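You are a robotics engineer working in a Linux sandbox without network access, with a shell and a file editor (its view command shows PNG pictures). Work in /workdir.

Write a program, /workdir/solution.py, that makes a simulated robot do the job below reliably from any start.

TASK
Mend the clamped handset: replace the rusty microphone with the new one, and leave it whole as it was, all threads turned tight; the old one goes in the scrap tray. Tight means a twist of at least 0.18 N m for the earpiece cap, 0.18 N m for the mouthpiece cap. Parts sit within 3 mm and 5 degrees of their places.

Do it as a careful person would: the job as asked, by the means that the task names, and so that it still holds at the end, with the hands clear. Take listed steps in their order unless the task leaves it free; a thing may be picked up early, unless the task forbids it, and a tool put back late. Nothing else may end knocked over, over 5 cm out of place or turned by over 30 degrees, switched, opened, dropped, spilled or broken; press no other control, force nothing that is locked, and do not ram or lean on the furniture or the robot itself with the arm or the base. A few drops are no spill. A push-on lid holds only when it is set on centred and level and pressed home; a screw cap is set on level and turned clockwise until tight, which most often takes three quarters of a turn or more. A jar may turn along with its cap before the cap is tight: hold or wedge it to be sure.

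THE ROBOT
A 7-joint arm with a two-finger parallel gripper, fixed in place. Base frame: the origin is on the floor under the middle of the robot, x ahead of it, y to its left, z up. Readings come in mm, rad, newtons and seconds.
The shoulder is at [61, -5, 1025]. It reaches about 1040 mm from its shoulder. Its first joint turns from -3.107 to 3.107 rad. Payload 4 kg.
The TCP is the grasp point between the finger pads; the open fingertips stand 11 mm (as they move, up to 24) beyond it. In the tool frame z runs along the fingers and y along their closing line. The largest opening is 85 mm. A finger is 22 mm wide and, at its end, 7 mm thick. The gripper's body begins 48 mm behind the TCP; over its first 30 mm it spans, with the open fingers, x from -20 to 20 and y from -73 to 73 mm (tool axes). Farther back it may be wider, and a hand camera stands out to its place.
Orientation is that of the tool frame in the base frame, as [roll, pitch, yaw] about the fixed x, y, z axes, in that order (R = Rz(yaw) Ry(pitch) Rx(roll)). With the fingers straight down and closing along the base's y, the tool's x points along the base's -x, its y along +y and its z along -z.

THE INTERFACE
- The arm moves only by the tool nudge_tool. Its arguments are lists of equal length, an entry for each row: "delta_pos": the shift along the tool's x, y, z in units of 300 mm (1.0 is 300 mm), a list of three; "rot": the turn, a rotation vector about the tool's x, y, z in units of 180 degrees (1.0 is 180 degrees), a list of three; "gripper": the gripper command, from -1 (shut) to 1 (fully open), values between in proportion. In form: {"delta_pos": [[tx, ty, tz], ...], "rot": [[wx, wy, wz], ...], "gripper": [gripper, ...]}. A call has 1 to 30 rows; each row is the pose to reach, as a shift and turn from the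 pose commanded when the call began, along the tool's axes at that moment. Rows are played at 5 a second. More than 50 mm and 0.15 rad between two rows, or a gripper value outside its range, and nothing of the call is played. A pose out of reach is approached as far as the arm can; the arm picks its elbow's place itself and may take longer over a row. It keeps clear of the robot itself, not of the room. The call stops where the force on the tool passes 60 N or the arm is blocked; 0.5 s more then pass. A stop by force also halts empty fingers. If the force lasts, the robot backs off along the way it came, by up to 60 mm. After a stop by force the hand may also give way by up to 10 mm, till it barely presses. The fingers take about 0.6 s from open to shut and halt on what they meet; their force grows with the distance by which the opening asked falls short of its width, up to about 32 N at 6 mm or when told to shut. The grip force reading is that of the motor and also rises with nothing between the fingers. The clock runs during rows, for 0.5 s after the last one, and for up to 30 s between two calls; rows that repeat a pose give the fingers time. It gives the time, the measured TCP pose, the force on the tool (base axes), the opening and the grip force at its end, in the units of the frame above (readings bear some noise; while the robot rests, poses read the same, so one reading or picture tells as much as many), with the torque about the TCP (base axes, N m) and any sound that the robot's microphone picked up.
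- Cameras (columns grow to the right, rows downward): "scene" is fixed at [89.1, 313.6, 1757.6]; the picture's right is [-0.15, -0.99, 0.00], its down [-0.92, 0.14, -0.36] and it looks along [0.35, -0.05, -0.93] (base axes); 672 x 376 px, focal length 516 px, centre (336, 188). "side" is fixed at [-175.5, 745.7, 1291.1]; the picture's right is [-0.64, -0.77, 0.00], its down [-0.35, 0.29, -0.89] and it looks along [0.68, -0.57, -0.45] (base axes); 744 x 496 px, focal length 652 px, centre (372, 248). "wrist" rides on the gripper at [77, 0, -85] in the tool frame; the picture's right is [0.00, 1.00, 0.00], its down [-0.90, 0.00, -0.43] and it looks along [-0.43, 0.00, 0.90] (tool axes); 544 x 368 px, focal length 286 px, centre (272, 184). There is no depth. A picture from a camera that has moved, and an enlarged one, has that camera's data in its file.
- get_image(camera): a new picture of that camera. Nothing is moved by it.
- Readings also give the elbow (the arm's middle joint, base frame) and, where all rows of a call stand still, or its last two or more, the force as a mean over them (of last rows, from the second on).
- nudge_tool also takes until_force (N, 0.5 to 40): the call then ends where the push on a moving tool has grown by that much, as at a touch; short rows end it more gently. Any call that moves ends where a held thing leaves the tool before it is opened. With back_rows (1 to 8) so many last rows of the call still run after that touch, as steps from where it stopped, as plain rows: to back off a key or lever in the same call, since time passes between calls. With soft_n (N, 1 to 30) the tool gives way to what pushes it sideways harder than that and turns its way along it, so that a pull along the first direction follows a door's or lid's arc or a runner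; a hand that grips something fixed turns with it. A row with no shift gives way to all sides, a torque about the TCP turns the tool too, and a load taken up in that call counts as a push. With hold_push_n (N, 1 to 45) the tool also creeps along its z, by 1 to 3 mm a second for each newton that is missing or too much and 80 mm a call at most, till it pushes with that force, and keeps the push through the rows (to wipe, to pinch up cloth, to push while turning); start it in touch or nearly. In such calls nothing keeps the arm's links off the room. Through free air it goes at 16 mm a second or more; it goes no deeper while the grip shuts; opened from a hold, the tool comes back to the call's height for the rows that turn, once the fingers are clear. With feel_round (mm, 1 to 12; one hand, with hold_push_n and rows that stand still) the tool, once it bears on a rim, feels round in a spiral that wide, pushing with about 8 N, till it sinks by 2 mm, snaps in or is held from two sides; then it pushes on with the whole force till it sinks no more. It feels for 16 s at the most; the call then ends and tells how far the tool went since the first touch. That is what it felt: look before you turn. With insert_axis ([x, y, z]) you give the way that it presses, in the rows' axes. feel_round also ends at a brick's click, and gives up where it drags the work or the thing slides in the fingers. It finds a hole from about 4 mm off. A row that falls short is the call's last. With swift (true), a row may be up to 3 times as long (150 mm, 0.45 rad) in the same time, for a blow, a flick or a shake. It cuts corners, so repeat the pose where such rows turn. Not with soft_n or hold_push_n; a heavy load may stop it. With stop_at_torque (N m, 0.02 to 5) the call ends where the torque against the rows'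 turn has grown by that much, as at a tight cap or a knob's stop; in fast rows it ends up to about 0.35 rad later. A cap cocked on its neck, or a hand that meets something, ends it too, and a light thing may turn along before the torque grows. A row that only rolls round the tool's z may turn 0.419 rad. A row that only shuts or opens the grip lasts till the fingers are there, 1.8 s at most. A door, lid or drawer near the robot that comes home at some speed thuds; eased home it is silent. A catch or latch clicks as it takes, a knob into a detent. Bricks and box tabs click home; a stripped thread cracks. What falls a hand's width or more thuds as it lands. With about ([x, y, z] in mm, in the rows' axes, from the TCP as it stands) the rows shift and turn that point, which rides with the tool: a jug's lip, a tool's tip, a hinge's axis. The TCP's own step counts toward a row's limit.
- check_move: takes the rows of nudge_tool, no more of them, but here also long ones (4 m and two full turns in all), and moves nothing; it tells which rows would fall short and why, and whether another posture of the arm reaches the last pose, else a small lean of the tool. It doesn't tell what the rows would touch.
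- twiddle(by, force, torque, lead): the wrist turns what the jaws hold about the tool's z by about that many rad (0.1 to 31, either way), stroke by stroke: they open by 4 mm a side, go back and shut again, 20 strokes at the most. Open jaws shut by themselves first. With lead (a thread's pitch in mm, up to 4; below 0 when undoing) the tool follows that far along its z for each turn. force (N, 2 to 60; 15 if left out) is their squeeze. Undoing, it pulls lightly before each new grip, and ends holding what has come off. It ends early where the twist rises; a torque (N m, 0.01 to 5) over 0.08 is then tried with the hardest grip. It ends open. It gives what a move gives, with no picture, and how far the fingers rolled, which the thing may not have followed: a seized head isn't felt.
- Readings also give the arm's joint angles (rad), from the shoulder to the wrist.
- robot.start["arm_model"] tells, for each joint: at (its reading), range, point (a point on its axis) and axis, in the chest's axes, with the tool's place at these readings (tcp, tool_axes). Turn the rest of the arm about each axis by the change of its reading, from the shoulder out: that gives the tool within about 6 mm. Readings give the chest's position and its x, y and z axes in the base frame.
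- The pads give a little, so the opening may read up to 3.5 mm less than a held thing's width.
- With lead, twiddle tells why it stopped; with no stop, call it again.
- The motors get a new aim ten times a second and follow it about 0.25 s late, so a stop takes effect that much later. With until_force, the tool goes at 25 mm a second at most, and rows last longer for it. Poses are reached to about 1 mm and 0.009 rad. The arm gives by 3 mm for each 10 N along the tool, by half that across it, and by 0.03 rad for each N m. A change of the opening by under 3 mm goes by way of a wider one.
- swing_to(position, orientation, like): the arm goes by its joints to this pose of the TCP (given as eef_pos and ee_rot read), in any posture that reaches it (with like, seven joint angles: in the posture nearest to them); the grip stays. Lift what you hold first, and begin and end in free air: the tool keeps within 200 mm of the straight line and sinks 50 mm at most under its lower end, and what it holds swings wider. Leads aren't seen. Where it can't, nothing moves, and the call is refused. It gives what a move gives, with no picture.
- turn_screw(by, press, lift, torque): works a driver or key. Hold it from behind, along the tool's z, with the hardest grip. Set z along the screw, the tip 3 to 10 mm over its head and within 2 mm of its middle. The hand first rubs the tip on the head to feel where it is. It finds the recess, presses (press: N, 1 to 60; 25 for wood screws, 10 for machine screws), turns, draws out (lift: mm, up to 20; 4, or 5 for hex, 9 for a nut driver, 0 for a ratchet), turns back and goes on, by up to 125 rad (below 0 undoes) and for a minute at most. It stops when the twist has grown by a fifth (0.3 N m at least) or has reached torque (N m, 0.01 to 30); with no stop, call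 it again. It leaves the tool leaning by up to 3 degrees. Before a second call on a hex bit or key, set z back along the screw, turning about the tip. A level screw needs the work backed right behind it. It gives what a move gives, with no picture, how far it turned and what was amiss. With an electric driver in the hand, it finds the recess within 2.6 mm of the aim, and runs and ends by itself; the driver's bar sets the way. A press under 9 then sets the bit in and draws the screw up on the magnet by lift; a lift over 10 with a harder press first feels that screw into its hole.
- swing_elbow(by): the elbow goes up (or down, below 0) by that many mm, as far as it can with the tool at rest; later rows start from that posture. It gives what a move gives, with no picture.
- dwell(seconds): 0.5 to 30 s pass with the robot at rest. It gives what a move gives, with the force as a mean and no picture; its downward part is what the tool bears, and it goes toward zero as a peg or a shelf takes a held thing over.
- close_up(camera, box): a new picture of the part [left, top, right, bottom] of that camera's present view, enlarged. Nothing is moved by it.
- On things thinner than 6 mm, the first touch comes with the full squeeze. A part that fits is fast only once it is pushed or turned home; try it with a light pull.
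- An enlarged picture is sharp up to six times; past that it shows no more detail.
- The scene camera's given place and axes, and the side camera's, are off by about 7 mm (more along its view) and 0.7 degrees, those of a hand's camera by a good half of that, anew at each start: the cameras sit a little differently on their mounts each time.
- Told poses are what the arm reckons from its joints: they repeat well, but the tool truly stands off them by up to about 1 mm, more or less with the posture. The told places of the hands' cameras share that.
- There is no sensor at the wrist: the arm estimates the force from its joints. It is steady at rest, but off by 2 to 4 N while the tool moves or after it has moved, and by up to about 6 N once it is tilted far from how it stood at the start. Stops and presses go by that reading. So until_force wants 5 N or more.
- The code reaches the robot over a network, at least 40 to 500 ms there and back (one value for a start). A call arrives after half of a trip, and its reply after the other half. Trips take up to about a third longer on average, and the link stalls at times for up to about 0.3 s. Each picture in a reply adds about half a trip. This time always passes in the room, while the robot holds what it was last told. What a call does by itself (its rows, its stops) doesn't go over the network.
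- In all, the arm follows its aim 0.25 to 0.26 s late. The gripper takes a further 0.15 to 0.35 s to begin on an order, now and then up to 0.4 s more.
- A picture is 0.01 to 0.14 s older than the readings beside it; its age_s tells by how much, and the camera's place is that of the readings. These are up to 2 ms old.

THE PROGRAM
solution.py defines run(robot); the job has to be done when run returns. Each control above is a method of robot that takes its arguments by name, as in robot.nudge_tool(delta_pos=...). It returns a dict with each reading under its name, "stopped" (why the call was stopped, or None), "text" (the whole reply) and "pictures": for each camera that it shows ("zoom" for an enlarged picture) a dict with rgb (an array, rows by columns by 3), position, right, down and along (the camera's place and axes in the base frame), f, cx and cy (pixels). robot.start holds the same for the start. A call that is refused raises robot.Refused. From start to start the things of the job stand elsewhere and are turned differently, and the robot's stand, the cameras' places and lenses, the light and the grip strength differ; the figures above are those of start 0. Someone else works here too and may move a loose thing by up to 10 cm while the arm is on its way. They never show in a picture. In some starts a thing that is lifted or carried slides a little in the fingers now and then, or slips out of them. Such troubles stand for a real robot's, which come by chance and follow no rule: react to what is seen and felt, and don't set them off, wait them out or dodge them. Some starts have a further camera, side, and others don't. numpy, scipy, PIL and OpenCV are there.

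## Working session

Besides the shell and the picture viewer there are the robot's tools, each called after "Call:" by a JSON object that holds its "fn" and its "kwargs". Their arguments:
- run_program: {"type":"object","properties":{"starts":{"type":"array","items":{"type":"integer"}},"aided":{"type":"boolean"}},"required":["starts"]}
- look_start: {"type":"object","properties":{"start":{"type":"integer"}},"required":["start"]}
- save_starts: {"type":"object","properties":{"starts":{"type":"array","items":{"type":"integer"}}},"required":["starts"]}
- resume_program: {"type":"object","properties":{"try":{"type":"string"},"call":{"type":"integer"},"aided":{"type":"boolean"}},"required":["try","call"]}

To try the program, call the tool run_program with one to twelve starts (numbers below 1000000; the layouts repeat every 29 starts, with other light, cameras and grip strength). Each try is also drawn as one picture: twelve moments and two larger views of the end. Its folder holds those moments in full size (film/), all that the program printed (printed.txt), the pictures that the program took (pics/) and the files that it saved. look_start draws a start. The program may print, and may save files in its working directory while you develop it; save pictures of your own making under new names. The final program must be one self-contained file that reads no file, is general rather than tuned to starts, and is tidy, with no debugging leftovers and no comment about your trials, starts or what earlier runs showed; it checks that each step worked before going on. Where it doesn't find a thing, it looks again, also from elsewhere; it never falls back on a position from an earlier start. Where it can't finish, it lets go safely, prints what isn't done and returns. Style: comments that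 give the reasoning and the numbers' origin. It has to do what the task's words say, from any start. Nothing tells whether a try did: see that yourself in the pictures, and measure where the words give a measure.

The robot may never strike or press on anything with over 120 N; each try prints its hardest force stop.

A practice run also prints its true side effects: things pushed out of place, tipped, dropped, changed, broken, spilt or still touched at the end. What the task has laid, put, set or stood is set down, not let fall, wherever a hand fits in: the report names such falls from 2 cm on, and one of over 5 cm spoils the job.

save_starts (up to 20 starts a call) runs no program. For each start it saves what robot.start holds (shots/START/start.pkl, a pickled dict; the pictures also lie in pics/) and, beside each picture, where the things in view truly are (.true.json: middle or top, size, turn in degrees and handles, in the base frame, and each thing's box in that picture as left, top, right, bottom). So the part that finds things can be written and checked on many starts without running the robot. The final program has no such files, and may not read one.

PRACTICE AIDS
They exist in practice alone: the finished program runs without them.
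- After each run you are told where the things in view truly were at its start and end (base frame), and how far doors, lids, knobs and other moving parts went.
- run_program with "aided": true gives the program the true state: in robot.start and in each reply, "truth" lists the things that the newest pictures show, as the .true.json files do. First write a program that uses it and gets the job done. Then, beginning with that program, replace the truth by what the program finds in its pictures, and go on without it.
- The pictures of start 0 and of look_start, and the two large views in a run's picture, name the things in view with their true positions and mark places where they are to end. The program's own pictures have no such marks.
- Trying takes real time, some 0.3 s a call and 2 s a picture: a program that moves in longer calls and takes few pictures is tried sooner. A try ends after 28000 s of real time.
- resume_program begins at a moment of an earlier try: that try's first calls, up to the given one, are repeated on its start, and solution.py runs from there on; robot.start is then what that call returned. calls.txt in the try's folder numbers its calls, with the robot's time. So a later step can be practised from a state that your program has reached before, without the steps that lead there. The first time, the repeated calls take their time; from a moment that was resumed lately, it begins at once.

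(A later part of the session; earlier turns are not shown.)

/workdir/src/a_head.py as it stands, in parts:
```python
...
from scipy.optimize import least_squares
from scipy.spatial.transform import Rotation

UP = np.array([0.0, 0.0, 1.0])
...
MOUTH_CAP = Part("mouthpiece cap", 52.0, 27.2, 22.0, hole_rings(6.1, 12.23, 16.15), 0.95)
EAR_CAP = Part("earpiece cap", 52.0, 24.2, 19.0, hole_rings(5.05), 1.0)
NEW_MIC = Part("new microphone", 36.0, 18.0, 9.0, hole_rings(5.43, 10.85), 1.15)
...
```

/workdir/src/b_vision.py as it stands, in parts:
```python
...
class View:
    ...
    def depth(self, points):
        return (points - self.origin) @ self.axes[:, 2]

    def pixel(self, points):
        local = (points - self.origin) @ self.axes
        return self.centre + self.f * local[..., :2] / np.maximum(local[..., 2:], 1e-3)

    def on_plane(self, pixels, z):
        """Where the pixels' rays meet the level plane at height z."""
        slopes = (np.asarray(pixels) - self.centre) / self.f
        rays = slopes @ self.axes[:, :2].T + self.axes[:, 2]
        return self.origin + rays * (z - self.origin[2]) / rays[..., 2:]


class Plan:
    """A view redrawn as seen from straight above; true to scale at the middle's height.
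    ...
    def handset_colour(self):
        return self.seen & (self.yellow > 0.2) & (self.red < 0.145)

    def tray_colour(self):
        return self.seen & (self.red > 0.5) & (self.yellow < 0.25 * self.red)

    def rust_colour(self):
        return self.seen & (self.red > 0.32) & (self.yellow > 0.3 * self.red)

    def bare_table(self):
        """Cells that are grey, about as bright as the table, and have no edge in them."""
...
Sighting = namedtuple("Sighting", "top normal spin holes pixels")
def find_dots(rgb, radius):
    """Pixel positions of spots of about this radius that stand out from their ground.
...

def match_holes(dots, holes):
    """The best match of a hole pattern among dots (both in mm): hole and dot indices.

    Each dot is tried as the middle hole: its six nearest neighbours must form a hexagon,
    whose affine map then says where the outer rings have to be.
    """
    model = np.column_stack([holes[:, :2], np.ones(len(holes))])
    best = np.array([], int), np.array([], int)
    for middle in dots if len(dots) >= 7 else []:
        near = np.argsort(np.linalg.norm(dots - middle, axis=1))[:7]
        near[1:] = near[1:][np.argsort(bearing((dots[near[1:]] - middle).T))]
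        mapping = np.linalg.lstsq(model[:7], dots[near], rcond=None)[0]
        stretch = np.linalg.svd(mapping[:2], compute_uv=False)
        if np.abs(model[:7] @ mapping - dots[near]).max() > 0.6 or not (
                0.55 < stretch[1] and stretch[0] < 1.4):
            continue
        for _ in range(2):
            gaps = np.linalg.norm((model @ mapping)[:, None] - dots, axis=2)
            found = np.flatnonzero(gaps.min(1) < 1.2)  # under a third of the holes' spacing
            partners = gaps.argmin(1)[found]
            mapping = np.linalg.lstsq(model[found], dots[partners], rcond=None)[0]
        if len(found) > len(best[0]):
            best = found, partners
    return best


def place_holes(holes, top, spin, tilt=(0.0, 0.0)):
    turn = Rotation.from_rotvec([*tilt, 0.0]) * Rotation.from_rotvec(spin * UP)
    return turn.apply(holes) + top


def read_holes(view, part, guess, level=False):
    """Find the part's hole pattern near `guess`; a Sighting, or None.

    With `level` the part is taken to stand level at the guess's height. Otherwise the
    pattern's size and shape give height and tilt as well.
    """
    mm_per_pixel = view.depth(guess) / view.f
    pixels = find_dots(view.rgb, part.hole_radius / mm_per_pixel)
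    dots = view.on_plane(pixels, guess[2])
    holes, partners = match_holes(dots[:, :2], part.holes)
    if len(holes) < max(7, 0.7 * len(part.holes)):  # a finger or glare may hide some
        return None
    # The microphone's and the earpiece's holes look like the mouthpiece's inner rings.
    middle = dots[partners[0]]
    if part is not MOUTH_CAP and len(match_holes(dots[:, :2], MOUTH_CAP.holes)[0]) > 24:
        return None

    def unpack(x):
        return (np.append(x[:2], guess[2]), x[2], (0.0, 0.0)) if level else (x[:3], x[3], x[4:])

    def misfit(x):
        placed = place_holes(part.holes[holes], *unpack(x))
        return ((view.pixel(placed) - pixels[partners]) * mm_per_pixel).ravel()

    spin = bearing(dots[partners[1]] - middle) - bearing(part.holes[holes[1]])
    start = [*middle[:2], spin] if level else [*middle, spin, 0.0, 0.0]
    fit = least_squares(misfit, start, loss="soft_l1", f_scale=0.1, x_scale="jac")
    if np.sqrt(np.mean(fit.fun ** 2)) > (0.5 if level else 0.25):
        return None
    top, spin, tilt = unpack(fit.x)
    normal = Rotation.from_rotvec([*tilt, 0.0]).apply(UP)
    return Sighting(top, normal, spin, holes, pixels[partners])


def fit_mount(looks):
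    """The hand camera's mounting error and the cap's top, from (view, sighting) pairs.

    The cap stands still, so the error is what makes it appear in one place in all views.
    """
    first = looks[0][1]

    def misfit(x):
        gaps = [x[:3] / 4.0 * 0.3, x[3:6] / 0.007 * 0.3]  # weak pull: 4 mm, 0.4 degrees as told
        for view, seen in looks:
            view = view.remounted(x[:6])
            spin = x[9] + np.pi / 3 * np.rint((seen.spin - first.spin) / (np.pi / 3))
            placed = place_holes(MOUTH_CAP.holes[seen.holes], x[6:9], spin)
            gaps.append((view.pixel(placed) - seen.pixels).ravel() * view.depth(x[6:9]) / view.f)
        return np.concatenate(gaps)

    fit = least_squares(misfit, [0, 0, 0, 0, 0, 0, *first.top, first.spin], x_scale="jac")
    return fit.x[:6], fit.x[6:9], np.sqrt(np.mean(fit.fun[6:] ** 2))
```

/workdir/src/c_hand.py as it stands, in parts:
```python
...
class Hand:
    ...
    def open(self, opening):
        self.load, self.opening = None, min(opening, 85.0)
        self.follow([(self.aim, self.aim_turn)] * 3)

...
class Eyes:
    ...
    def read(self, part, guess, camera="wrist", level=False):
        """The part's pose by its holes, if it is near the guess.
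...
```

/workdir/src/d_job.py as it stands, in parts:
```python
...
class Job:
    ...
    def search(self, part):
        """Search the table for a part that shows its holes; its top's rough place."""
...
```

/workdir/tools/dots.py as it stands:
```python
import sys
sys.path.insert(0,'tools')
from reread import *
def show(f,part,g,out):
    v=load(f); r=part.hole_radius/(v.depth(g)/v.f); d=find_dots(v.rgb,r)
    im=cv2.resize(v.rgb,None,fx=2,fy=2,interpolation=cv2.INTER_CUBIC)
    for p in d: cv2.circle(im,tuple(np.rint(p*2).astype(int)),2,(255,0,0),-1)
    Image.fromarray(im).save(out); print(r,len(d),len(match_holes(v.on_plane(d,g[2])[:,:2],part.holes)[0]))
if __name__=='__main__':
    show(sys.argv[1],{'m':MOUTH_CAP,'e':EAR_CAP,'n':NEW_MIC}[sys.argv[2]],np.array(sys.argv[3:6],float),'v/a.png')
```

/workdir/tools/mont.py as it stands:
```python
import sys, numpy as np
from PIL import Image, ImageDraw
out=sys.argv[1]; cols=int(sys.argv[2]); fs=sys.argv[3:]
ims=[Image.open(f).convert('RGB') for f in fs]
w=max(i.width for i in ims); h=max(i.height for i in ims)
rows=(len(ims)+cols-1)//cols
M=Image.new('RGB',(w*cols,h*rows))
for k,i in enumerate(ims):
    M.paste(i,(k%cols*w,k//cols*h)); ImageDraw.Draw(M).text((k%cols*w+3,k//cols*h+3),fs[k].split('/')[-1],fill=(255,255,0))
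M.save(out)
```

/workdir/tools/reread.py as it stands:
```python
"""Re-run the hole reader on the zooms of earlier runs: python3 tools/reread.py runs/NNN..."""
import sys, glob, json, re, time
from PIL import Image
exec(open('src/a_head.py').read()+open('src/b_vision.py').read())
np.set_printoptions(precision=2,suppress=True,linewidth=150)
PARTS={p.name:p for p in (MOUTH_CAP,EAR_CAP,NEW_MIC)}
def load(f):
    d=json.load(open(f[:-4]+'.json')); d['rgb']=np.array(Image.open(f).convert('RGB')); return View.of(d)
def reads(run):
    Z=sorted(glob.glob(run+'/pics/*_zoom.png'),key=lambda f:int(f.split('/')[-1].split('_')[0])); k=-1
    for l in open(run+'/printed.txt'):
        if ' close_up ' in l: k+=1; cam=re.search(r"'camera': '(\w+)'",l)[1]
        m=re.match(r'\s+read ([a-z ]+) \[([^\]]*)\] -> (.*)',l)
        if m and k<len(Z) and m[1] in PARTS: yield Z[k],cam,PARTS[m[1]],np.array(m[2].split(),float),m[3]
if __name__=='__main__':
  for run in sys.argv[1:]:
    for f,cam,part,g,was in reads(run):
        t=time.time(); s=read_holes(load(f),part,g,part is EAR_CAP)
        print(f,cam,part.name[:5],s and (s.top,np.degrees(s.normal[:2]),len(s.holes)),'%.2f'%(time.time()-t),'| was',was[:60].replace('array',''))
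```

View /workdir/v/a.png

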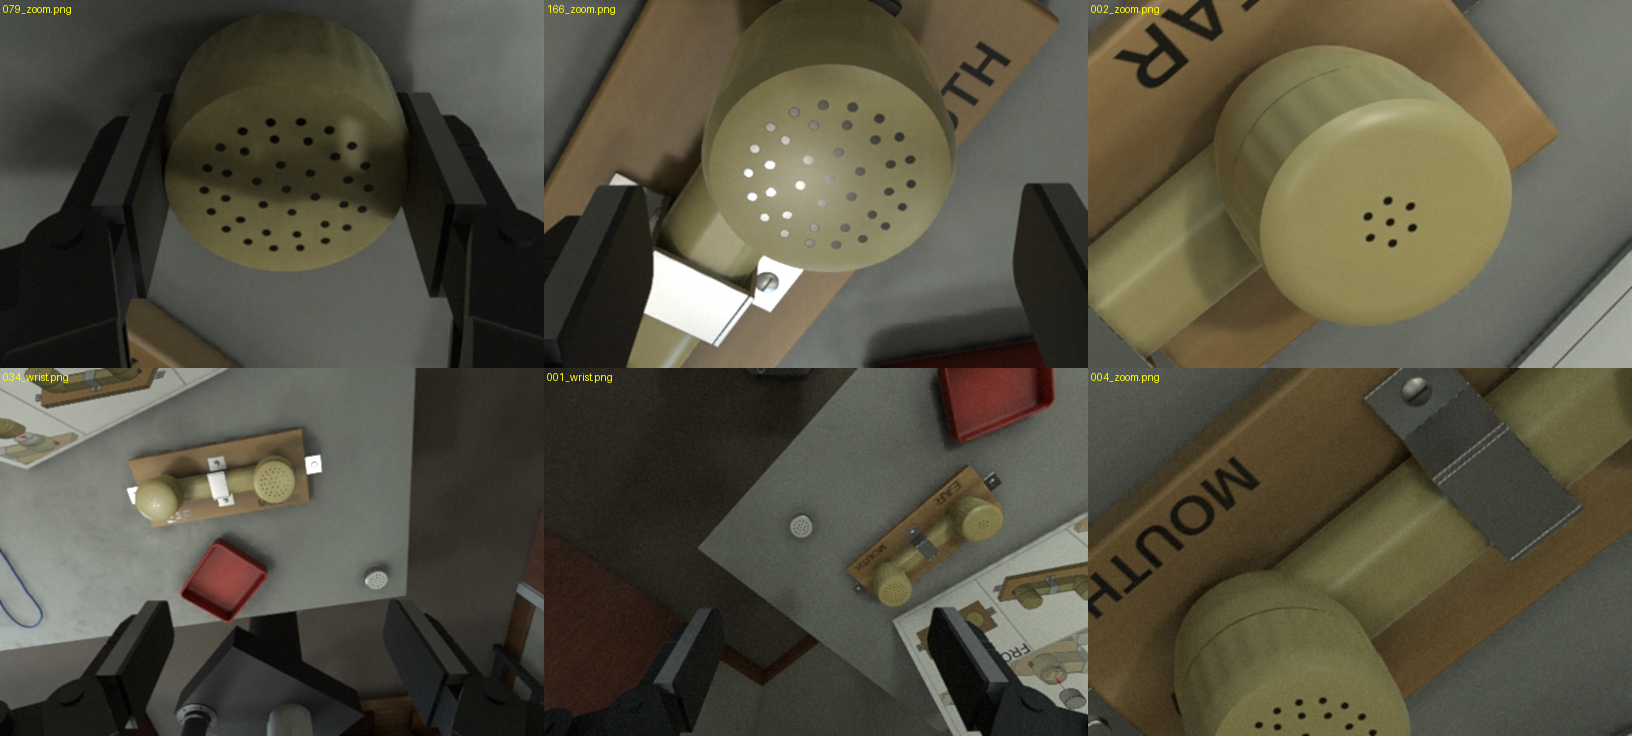

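View /workdir/v/b.png

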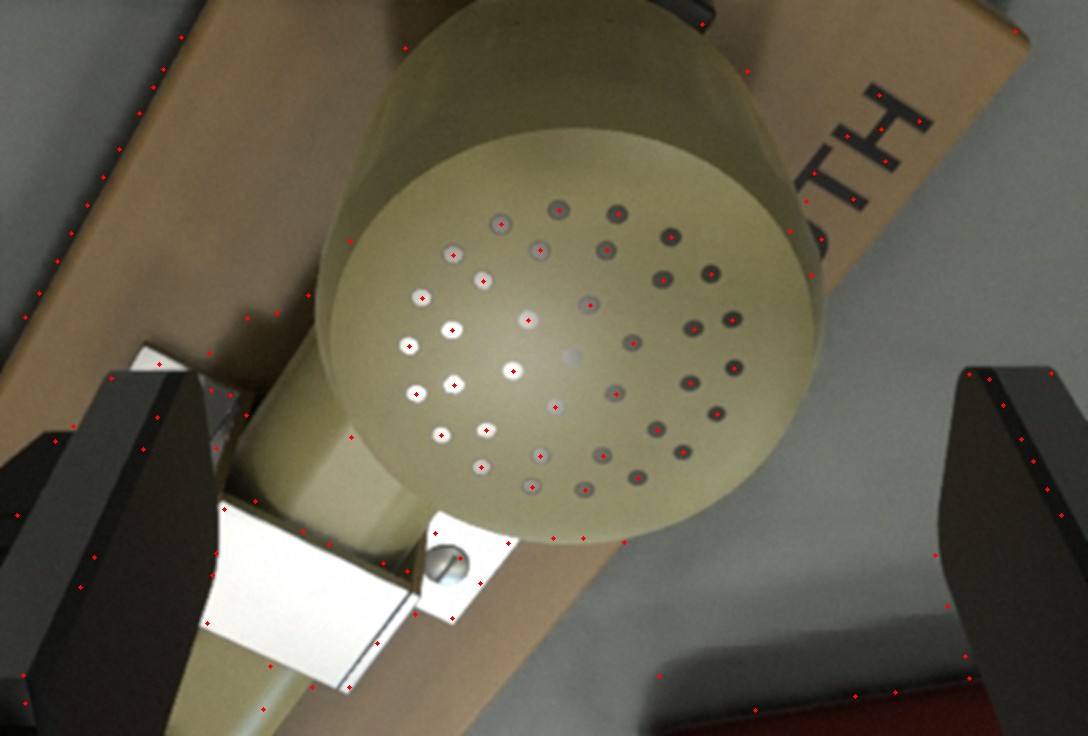

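```bash
cd /workdir && python3 - <<'E'
p='src/b_vision.py'
s=open(p).read()
a=s.index('def match_holes'); b=s.index('def place_holes')
s=s[:a]+'''def match_holes(dots, holes):
    """The best match of a hole pattern among dots (both in mm): hole and dot indices.

    Each fitting pair of dots is tried as two opposite holes of the inner ring, so missing
    and stray dots do no harm. The best trials are then stretched, as a lean would show.
    """
    slack = 1.2  # under a third of the holes' spacing
    tree, across = KDTree(dots), 2 * holes[1, 0]
    ends = (dots @ [1, 1j])[tree.query_pairs(1.35 * across, output_type="ndarray")]
    ends = ends[np.abs(ends[:, 0] - ends[:, 1]) > 0.65 * across]
    trials = (ends[:, :1] + ends[:, 1:]) / 2 + np.diff(ends) / across * (holes @ [1, 1j, 0])
    trials = np.stack([trials.real, trials.imag], axis=-1)
    votes = (slack - tree.query(trials)[0]).clip(0).sum(1)
    model = holes + UP  # (x, y, 1), for an affine map
    best, best_vote = (np.array([], int),) * 2, 0.0
    for trial in trials[np.argsort(-votes)[:12]]:
        for _ in range(4):
            gaps, partners = tree.query(trial)
            found = np.flatnonzero(gaps < slack)
            trial = model @ np.linalg.lstsq(model[found], dots[partners[found]], rcond=None)[0]
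        vote = (slack - gaps[found]).sum()
        if vote > best_vote and len(set(partners[found])) == len(found):
            best, best_vote = (found, partners[found]), vote
    return best


'''+s[b:]
a=s.index('    mm_per_pixel = view.depth(guess)'); b=s.index('def fit_mount')
s=s[:a]+'''    mm_per_pixel = view.depth(guess) / view.f
    pixels = find_dots(view.rgb, part.hole_radius / mm_per_pixel)
    dots = view.on_plane(pixels, guess[2])[:, :2]
    holes, partners = match_holes(dots, part.holes)
    enough = max(6, 0.7 * len(part.holes))  # a finger or glare may hide some
    if len(holes) < enough:
        return None

    def unpack(x):
        return (np.append(x[:2], guess[2]), x[2], (0.0, 0.0)) if level else (x[:3], x[3], x[4:])

    def misfit(x):
        placed = place_holes(part.holes[holes], *unpack(x))
        return ((view.pixel(placed) - pixels[partners]) * mm_per_pixel).ravel()

    turn, middle = np.polyfit(part.holes[holes] @ [1, 1j, 0], dots[partners] @ [1, 1j], 1)
    start = [middle.real, middle.imag, guess[2], np.angle(turn), 0.0, 0.0]
    fit = least_squares(misfit, start[:2] + start[3:4] if level else start,
                        loss="soft_l1", f_scale=0.1, x_scale="jac")
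    true = np.linalg.norm(fit.fun.reshape(-1, 2), axis=1) < 0.4  # holes fit to about 0.1 mm
    # The microphone's and the earpiece's holes look like the mouthpiece's inner rings.
    if true.sum() < enough or (part is not MOUTH_CAP and read_holes(view, MOUTH_CAP, guess)):
        return None
    top, spin, tilt = unpack(fit.x)
    normal = Rotation.from_rotvec([*tilt, 0.0]).apply(UP)
    return Sighting(top, normal, spin, holes[true], pixels[partners[true]])


'''+s[b:]
open(p,'w').write(s)
p='src/a_head.py'
s=open(p).read()
s=s.replace("from scipy.spatial.transform","from scipy.spatial import KDTree\nfrom scipy.spatial.transform")
open(p,'w').write(s)
E
cat > tools/rr2.py <<'E'
import sys
sys.path.insert(0,'tools')
from reread import *
n=0; T=[]; cnt={}
for run in sys.argv[1:]:
    for f,cam,part,g,was in reads(run):
        t=time.time(); s=read_holes(load(f),part,g,part is EAR_CAP); T.append(time.time()-t); n+=1
        if (s is None)!=was.startswith('None') or (s and len(s.holes)<len(part.holes)-2): print(f,cam,part.name[:5],s and (s.top,np.degrees(s.normal[:2]),len(s.holes)),'| was',was[:60].replace('array',''))
print(n,np.mean(T),max(T))
E
python3 tools/rr2.py runs/009* runs/010*; python3 -c "
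exec(open('src/a_head.py').read()+open('src/b_vision.py').read())
for n in (0,1,2,3): print(match_holes(np.random.rand(n,2)*12,NEW_MIC.holes))"
```

```text
runs/009_start0/pics/026_zoom.png wrist earpi (array([405.52, 343.8 , 814.2 ]), array([0., 0.]), 7) | was None
runs/009_start0/pics/152_zoom.png wrist mouth (array([512.05, 238.36, 816.27]), array([-0.58,  0.31]), 37) | was None
runs/010_start1/pics/098_zoom.png wrist new m None | was (([325.62, 356.47, 757.89]), ([-0.01, -0.03]), -19
runs/010_start1/pics/115_zoom.png wrist new m None | was (([512.88, 379.08, 810.77]), ([ 0.01, -0.05]), -19
runs/010_start1/pics/167_zoom.png wrist earpi None | was (([406.86, 484.31, 813.79]), ([0., 0.]), 14.8, 7)
runs/010_start1/pics/179_zoom.png wrist earpi None | was (([407.  , 484.32, 813.79]), ([0., 0.]), 5.3, 7)
runs/010_start7/pics/079_zoom.png wrist mouth (array([422.78, 216.89, 772.22]), array([ 0.18, -0.05]), 37) | was None
runs/010_start7/pics/166_zoom.png wrist mouth (array([480.84, 339.46, 821.83]), array([0.2, 0. ]), 36) | was None
272 0.08301868596497704 0.4288651943206787
(array([], dtype=int64), array([], dtype=int64))
(array([], dtype=int64), array([], dtype=int64))
(array([], dtype=int64), array([], dtype=int64))
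(array([], dtype=int64), array([], dtype=int64))
```

```bash
cd /workdir && python3 - <<'E'
import sys
sys.path.insert(0,'tools')
from reread import *
import dots as D
outs=[]
for f,cam,part,g,was in reads('runs/010_start1'):
    if f[-12:-9] in ('098','115','167','179'):
        v=load(f); D.show(f,part,g,f'v/d{len(outs)}.png'); outs.append(f'v/d{len(outs)}.png')
        print(f, read_holes(v,MOUTH_CAP,g))
import os; os.system('python3 tools/mont.py v/a.png 2 '+' '.join(outs))
E
```

```text
7.06448307584437 48 19
runs/010_start1/pics/098_zoom.png None
7.04811645737359 67 19
runs/010_start1/pics/115_zoom.png None
4.825151987141008 101 7
runs/010_start1/pics/167_zoom.png None
4.874959952776223 93 7
runs/010_start1/pics/179_zoom.png None
```

View /workdir/v/a.png

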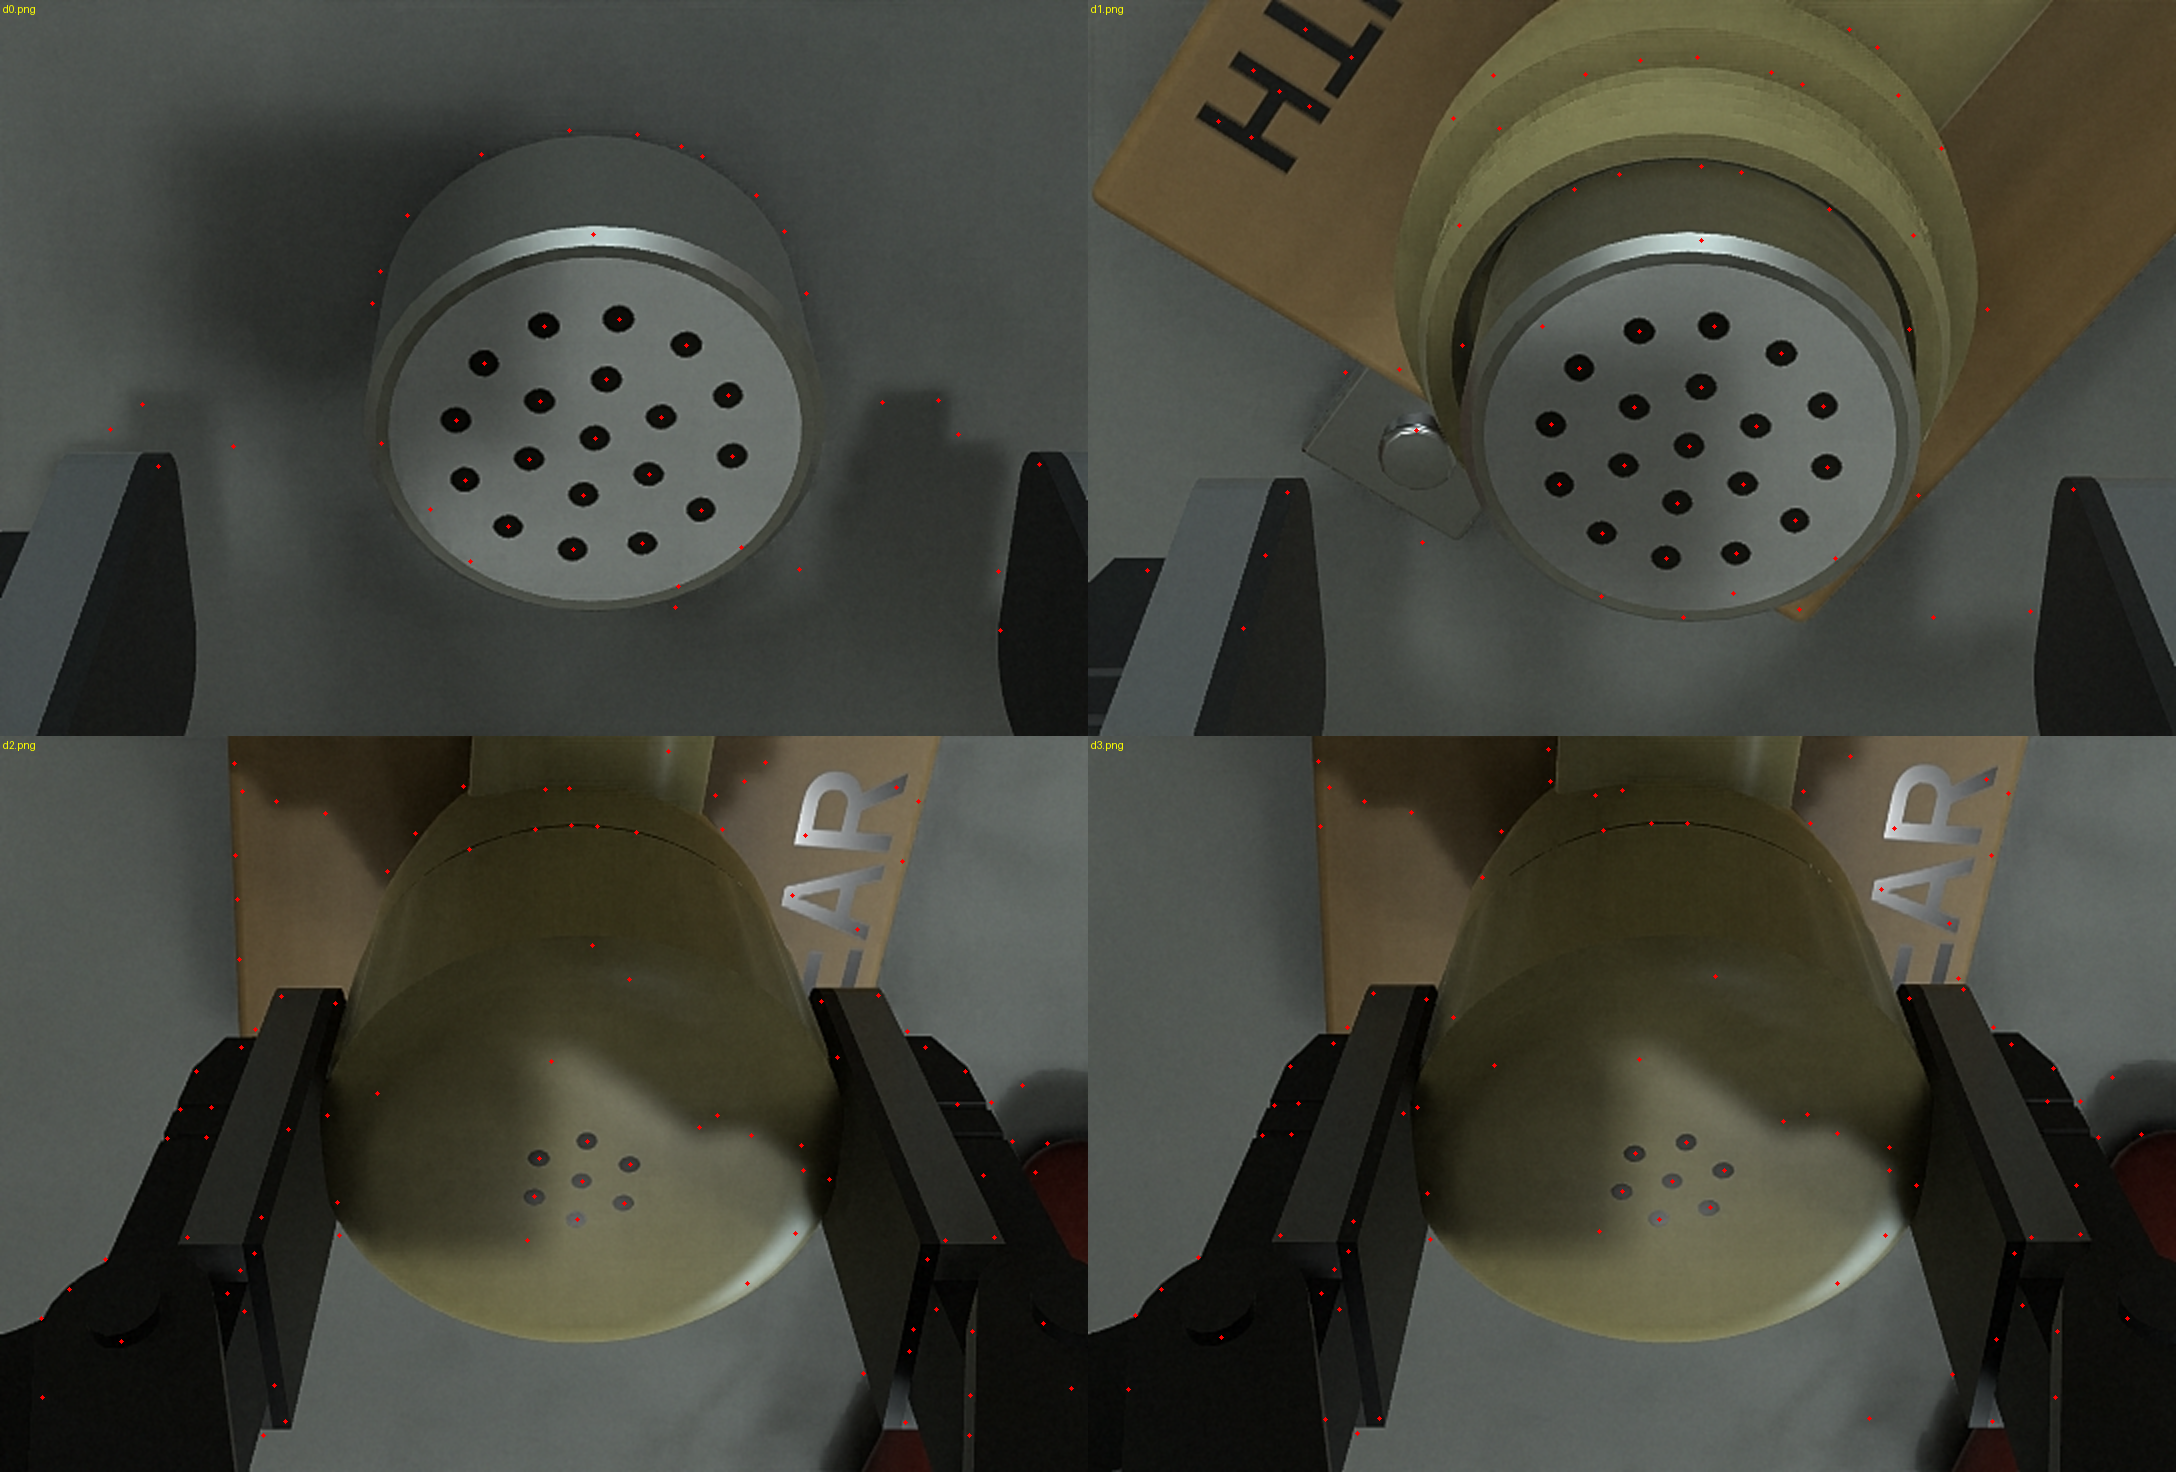

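```bash
cd /workdir && python3 - <<'E'
p='src/b_vision.py'
s=open(p).read()
s=s.replace('''            trial = model @ np.linalg.lstsq(model[found], dots[partners[found]], rcond=None)[0]
        vote = (slack - gaps[found]).sum()
        if vote > best_vote and len(set(partners[found])) == len(found):
''','''            mapping = np.linalg.lstsq(model[found], dots[partners[found]], rcond=None)[0]
            trial = model @ mapping
        vote = (slack - gaps[found]).sum()
        if vote > best_vote and np.linalg.det(mapping[:2]) > 0.4:  # not mirrored or collapsed
''')
open(p,'w').write(s)
E
python3 tools/rr2.py runs/009* runs/010*; ls runs/008_start0 runs/007_start0 runs/005_start0 runs/004_start0
```

```text
runs/009_start0/pics/026_zoom.png wrist earpi (array([405.52, 343.8 , 814.2 ]), array([0., 0.]), 7) | was None
runs/009_start0/pics/152_zoom.png wrist mouth (array([512.05, 238.36, 816.27]), array([-0.58,  0.31]), 37) | was None
runs/010_start1/pics/098_zoom.png wrist new m None | was (([325.62, 356.47, 757.89]), ([-0.01, -0.03]), -19
runs/010_start1/pics/115_zoom.png wrist new m None | was (([512.88, 379.08, 810.77]), ([ 0.01, -0.05]), -19
runs/010_start1/pics/167_zoom.png wrist earpi None | was (([406.86, 484.31, 813.79]), ([0., 0.]), 14.8, 7)
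runs/010_start1/pics/179_zoom.png wrist earpi None | was (([407.  , 484.32, 813.79]), ([0., 0.]), 5.3, 7)
runs/010_start7/pics/079_zoom.png wrist mouth (array([422.78, 216.89, 772.22]), array([ 0.18, -0.05]), 37) | was None
runs/010_start7/pics/166_zoom.png wrist mouth (array([480.84, 339.46, 821.83]), array([0.2, 0. ]), 36) | was None
272 0.06899452823049881 0.41344547271728516
runs/004_start0:
calls.txt
film
film.png
pics
printed.txt
solution.py

runs/005_start0:
calls.txt
film
film.png
pics
printed.txt
solution.py

runs/007_start0:
calls.txt
film
film.png
pics
printed.txt
solution.py

runs/008_start0:
calls.txt
film
film.png
mic0.pkl
mic1.pkl
mic2.pkl
mic3.pkl
pics
printed.txt
solution.py
```

```bash
cd /workdir && python3 - <<'E'
import sys
sys.path.insert(0,'tools')
from reread import *
for f,cam,part,g,was in reads('runs/010_start1'):
    if f[-12:-9] in ('098','115','167','179'):
        view=load(f); mm=view.depth(g)/view.f
        px=find_dots(view.rgb, part.hole_radius/mm); dots=view.on_plane(px,g[2])[:,:2]
        h,p=match_holes(dots,part.holes)
        turn, middle = np.polyfit(part.holes[h] @ [1, 1j, 0], dots[p] @ [1, 1j], 1)
        print(abs(turn),np.angle(turn),middle, np.abs(part.holes[h] @ [1, 1j, 0]*turn+middle-dots[p] @ [1, 1j]).max())
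E
```

```text
1.0761686283526384 0.7202692522314907 (333.28253750030524+359.2410920148079j) 0.04483728209801565
1.074373248221963 0.7161771112438715 (520.4857508822178+381.93168909468966j) 0.036826045257984656
1.1076609007436944 2.3573210851815998 (396.88821929114886+487.18528831451425j) 0.09541248427244414
1.1090170663074999 -3.0439285964689 (396.96432751355997+487.31482288675113j) 0.093636987220745
```

```bash
cd /workdir && python3 - <<'E'
import sys
sys.path.insert(0,'tools')
from reread import *
import reread
ls=least_squares
def dbg(*a,**k):
    r=ls(*a,**k); print(r.x, r.nfev, r.status, np.linalg.norm(r.fun.reshape(-1,2),axis=1)); return r
reread.least_squares=dbg
for f,cam,part,g,was in reads('runs/010_start1'):
    if f[-12:-9] in ('098','115'):
        read_holes(load(f),part,g)
E
```

```text
[328.51 359.87 764.52   0.72  -0.15  -1.19] 14 2 [0.21 0.11 0.27 0.06 0.27 0.17 0.05 0.45 0.18 0.48 0.63 0.57 0.62 0.67 0.4  0.18 0.52 0.72 0.68]
[515.74 382.75 817.38   0.72  -0.19  -1.14] 11 2 [0.2  0.11 0.26 0.05 0.26 0.17 0.04 0.41 0.17 0.47 0.59 0.54 0.6  0.61 0.36 0.19 0.51 0.68 0.63]
```

```bash
cd /workdir && python3 - <<'E'
p='src/b_vision.py'
s=open(p).read()
old=s[s.index("    turn, middle = np.polyfit"):s.index("    true = np.linalg.norm(fit.fun")]
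new='''    # Start level, and at the distance that the pattern's size tells: a flat pattern has a
    # second, steeply tilted pose that looks much the same and must not be strayed into.
    turn, middle = np.polyfit(part.holes[holes] @ [1, 1j, 0], dots[partners] @ [1, 1j], 1)
    middle = np.array([middle.real, middle.imag, guess[2]])
    start = ([*middle[:2], np.angle(turn)] if level else
             [*view.origin + (middle - view.origin) / abs(turn), np.angle(turn), 0.0, 0.0])
    fit = least_squares(misfit, start, loss="soft_l1", f_scale=0.1, x_scale="jac")
'''
s=s.replace(old,new)
open(p,'w').write(s)
E
python3 tools/rr2.py runs/009* runs/010*; ls runs/008_start0/pics runs/005_start0/pics | grep png | tr '\n' ' '
```

```text
runs/009_start0/pics/026_zoom.png wrist earpi (array([405.52, 343.8 , 814.2 ]), array([0., 0.]), 7) | was None
runs/009_start0/pics/152_zoom.png wrist mouth (array([512.05, 238.36, 816.27]), array([-0.58,  0.31]), 37) | was None
runs/010_start1/pics/032_zoom.png wrist new m (array([520.39, 379.5 , 863.29]), array([0.07, 0.43]), 14) | was None
runs/010_start1/pics/167_zoom.png wrist earpi None | was (([406.86, 484.31, 813.79]), ([0., 0.]), 14.8, 7)
runs/010_start1/pics/179_zoom.png wrist earpi None | was (([407.  , 484.32, 813.79]), ([0., 0.]), 5.3, 7)
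runs/010_start7/pics/079_zoom.png wrist mouth (array([422.78, 216.89, 772.22]), array([ 0.18, -0.05]), 37) | was None
runs/010_start7/pics/166_zoom.png wrist mouth (array([480.84, 339.46, 821.83]), array([0.2, 0. ]), 36) | was None
272 0.06358149647712708 0.1347184181213379
000_scene.png 000_side.png 000_wrist.png 009_side.png 010_zoom.png 012_side.png 013_zoom.png 019_side.png 022_side.png 025_side.png 026_zoom.png 027_zoom.png 028_wrist.png 029_zoom.png 028_wrist.png 029_zoom.png 034_side.png 035_wrist.png 036_zoom.png 037_side.png 038_zoom.png 040_side.png 041_wrist.png 042_zoom.png 043_side.png 044_zoom.png 047_wrist.png 050_side.png 052_side.png 054_wrist.png 058_wrist.png 059_zoom.png 060_side.png 061_zoom.png 066_wrist.png 067_zoom.png 072_side.png 073_wrist.png 074_zoom.png 080_side.png 081_wrist.png 082_zoom.png 083_side.png 084_zoom.png 086_side.png 087_wrist.png 088_zoom.png 089_side.png 091_zoom.png 093_side.png 095_wrist.png 096_zoom.png 102_side.png 106_side.png 110_side.png 112_side.png 113_side.png 114_zoom.png 117_side.png 118_side.png 119_zoom.png 
```

```bash
cd /workdir && P=runs/008_start0/pics; python3 tools/mont.py v/a.png 3 $P/029_zoom.png $P/036_zoom.png $P/038_zoom.png $P/042_zoom.png $P/044_zoom.png $P/059_zoom.png; python3 - <<'E'
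import pickle
exec(open('src/a_head.py').read()+open('src/b_vision.py').read())
C=[]
for s in range(40):
    d=pickle.load(open(f'shots/{s}/start.pkl','rb')); row=[]
    for cam in ('scene','side','wrist'):
        logs=np.log(cv2.GaussianBlur(d['pictures'][cam]['rgb'].astype(np.float32),(0,0),0.8)+4)
        bright,tint=logs.mean(2),logs[...,:2]-logs[...,1:]
        pale=(bright>=np.median(bright))&(np.abs(tint).max(2)<0.25)
        row+=list(np.median(tint[pale],axis=0))
    C.append(row)
print(np.percentile(C,[0,10,50,90,100],axis=0).round(2))
E
```

```text
[[-0.1  -0.02 -0.1  -0.01 -0.09 -0.01]
 [-0.06  0.01 -0.06  0.03 -0.06  0.03]
 [-0.02  0.06 -0.02  0.07 -0.02  0.07]
 [ 0.03  0.11  0.02  0.12  0.01  0.13]
 [ 0.06  0.16  0.05  0.15  0.05  0.16]]
```

View /workdir/v/a.png

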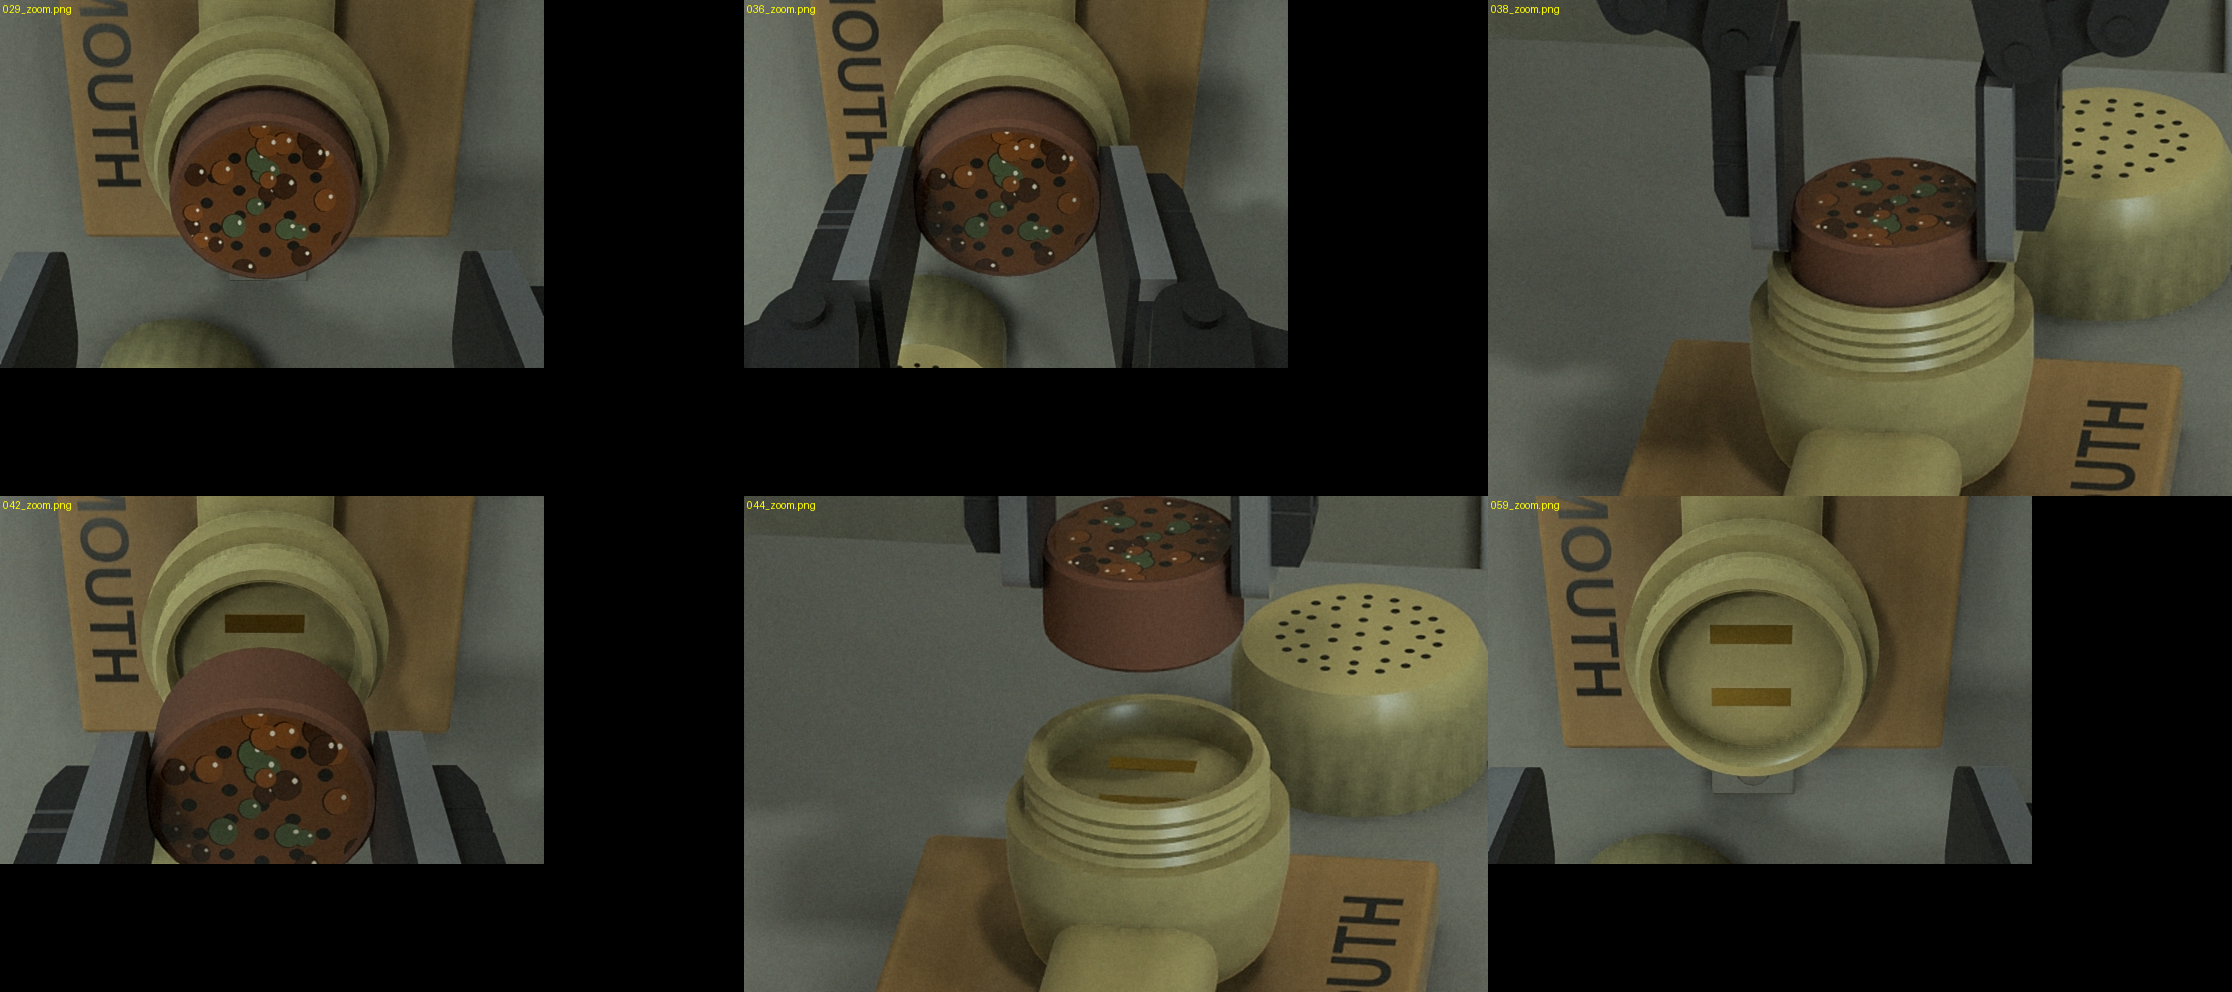

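```bash
cd /workdir && cat > tools/masks.py <<'E'
import sys
sys.path.insert(0,'tools')
from reread import *
def wrist_pics(run):
    Z=sorted([f for f in glob.glob(run+'/pics/*_wrist.png') if '000_' not in f],key=lambda f:int(f.split('/')[-1].split('_')[0])); k=-1; step=None; last=None; out=[]
    for l in open(run+'/printed.txt'):
        if l.startswith('STEP'): step=l.split()[1]
        m=re.search(r' p\[([^\]]*)\] y(\S+) w(\S+)',l)
        if m: last=(np.array(m[1].split(','),float),float(m[2]),float(m[3]))
        if "get_image {'camera': 'wrist'}" in l: k+=1; out.append((Z[k],step,last))
    return out
def paint(plan,view):
    px=(view.pixel(plan.points)-0.5).astype(np.float32); im=cv2.remap(view.rgb,px,None,cv2.INTER_LINEAR)
    im=(255*(im/255.)**0.7).astype(np.uint8); m=im.copy()
    m[plan.bare_table()]=(0,110,0); m[plan.tray_colour()]=(255,0,255); m[plan.rust_colour()]=(255,160,0); m[plan.handset_colour()]=(255,255,0)
    return np.vstack([im,m])
if __name__=='__main__':
    ims=[]
    for run in sys.argv[1:]:
        f,step,(p,y,w)=[x for x in wrist_pics(run) if x[1]=='scrap_old'][-1]
        v=load(f); ims.append(cv2.resize(paint(Plan(v,np.array([p[0]+50*np.cos(y),p[1]+50*np.sin(y),753]),130),v),None,fx=2,fy=2,interpolation=cv2.INTER_NEAREST))
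    top=np.hstack(ims); ims=[]
    for run in sys.argv[1:]:
        f,step,(p,y,w)=[x for x in wrist_pics(run) if x[1]=='remove_cap'][-1]
        v=load(f); ims.append(cv2.resize(paint(Plan(v,np.array([p[0],p[1],740]),130),v),None,fx=2,fy=2,interpolation=cv2.INTER_NEAREST))
    Image.fromarray(np.vstack([top,np.hstack(ims)])).save('v/a.png')
E
python3 tools/masks.py runs/009_start0 runs/010_start{1,3,4,6,7,8}
```

```text
(no output)
```

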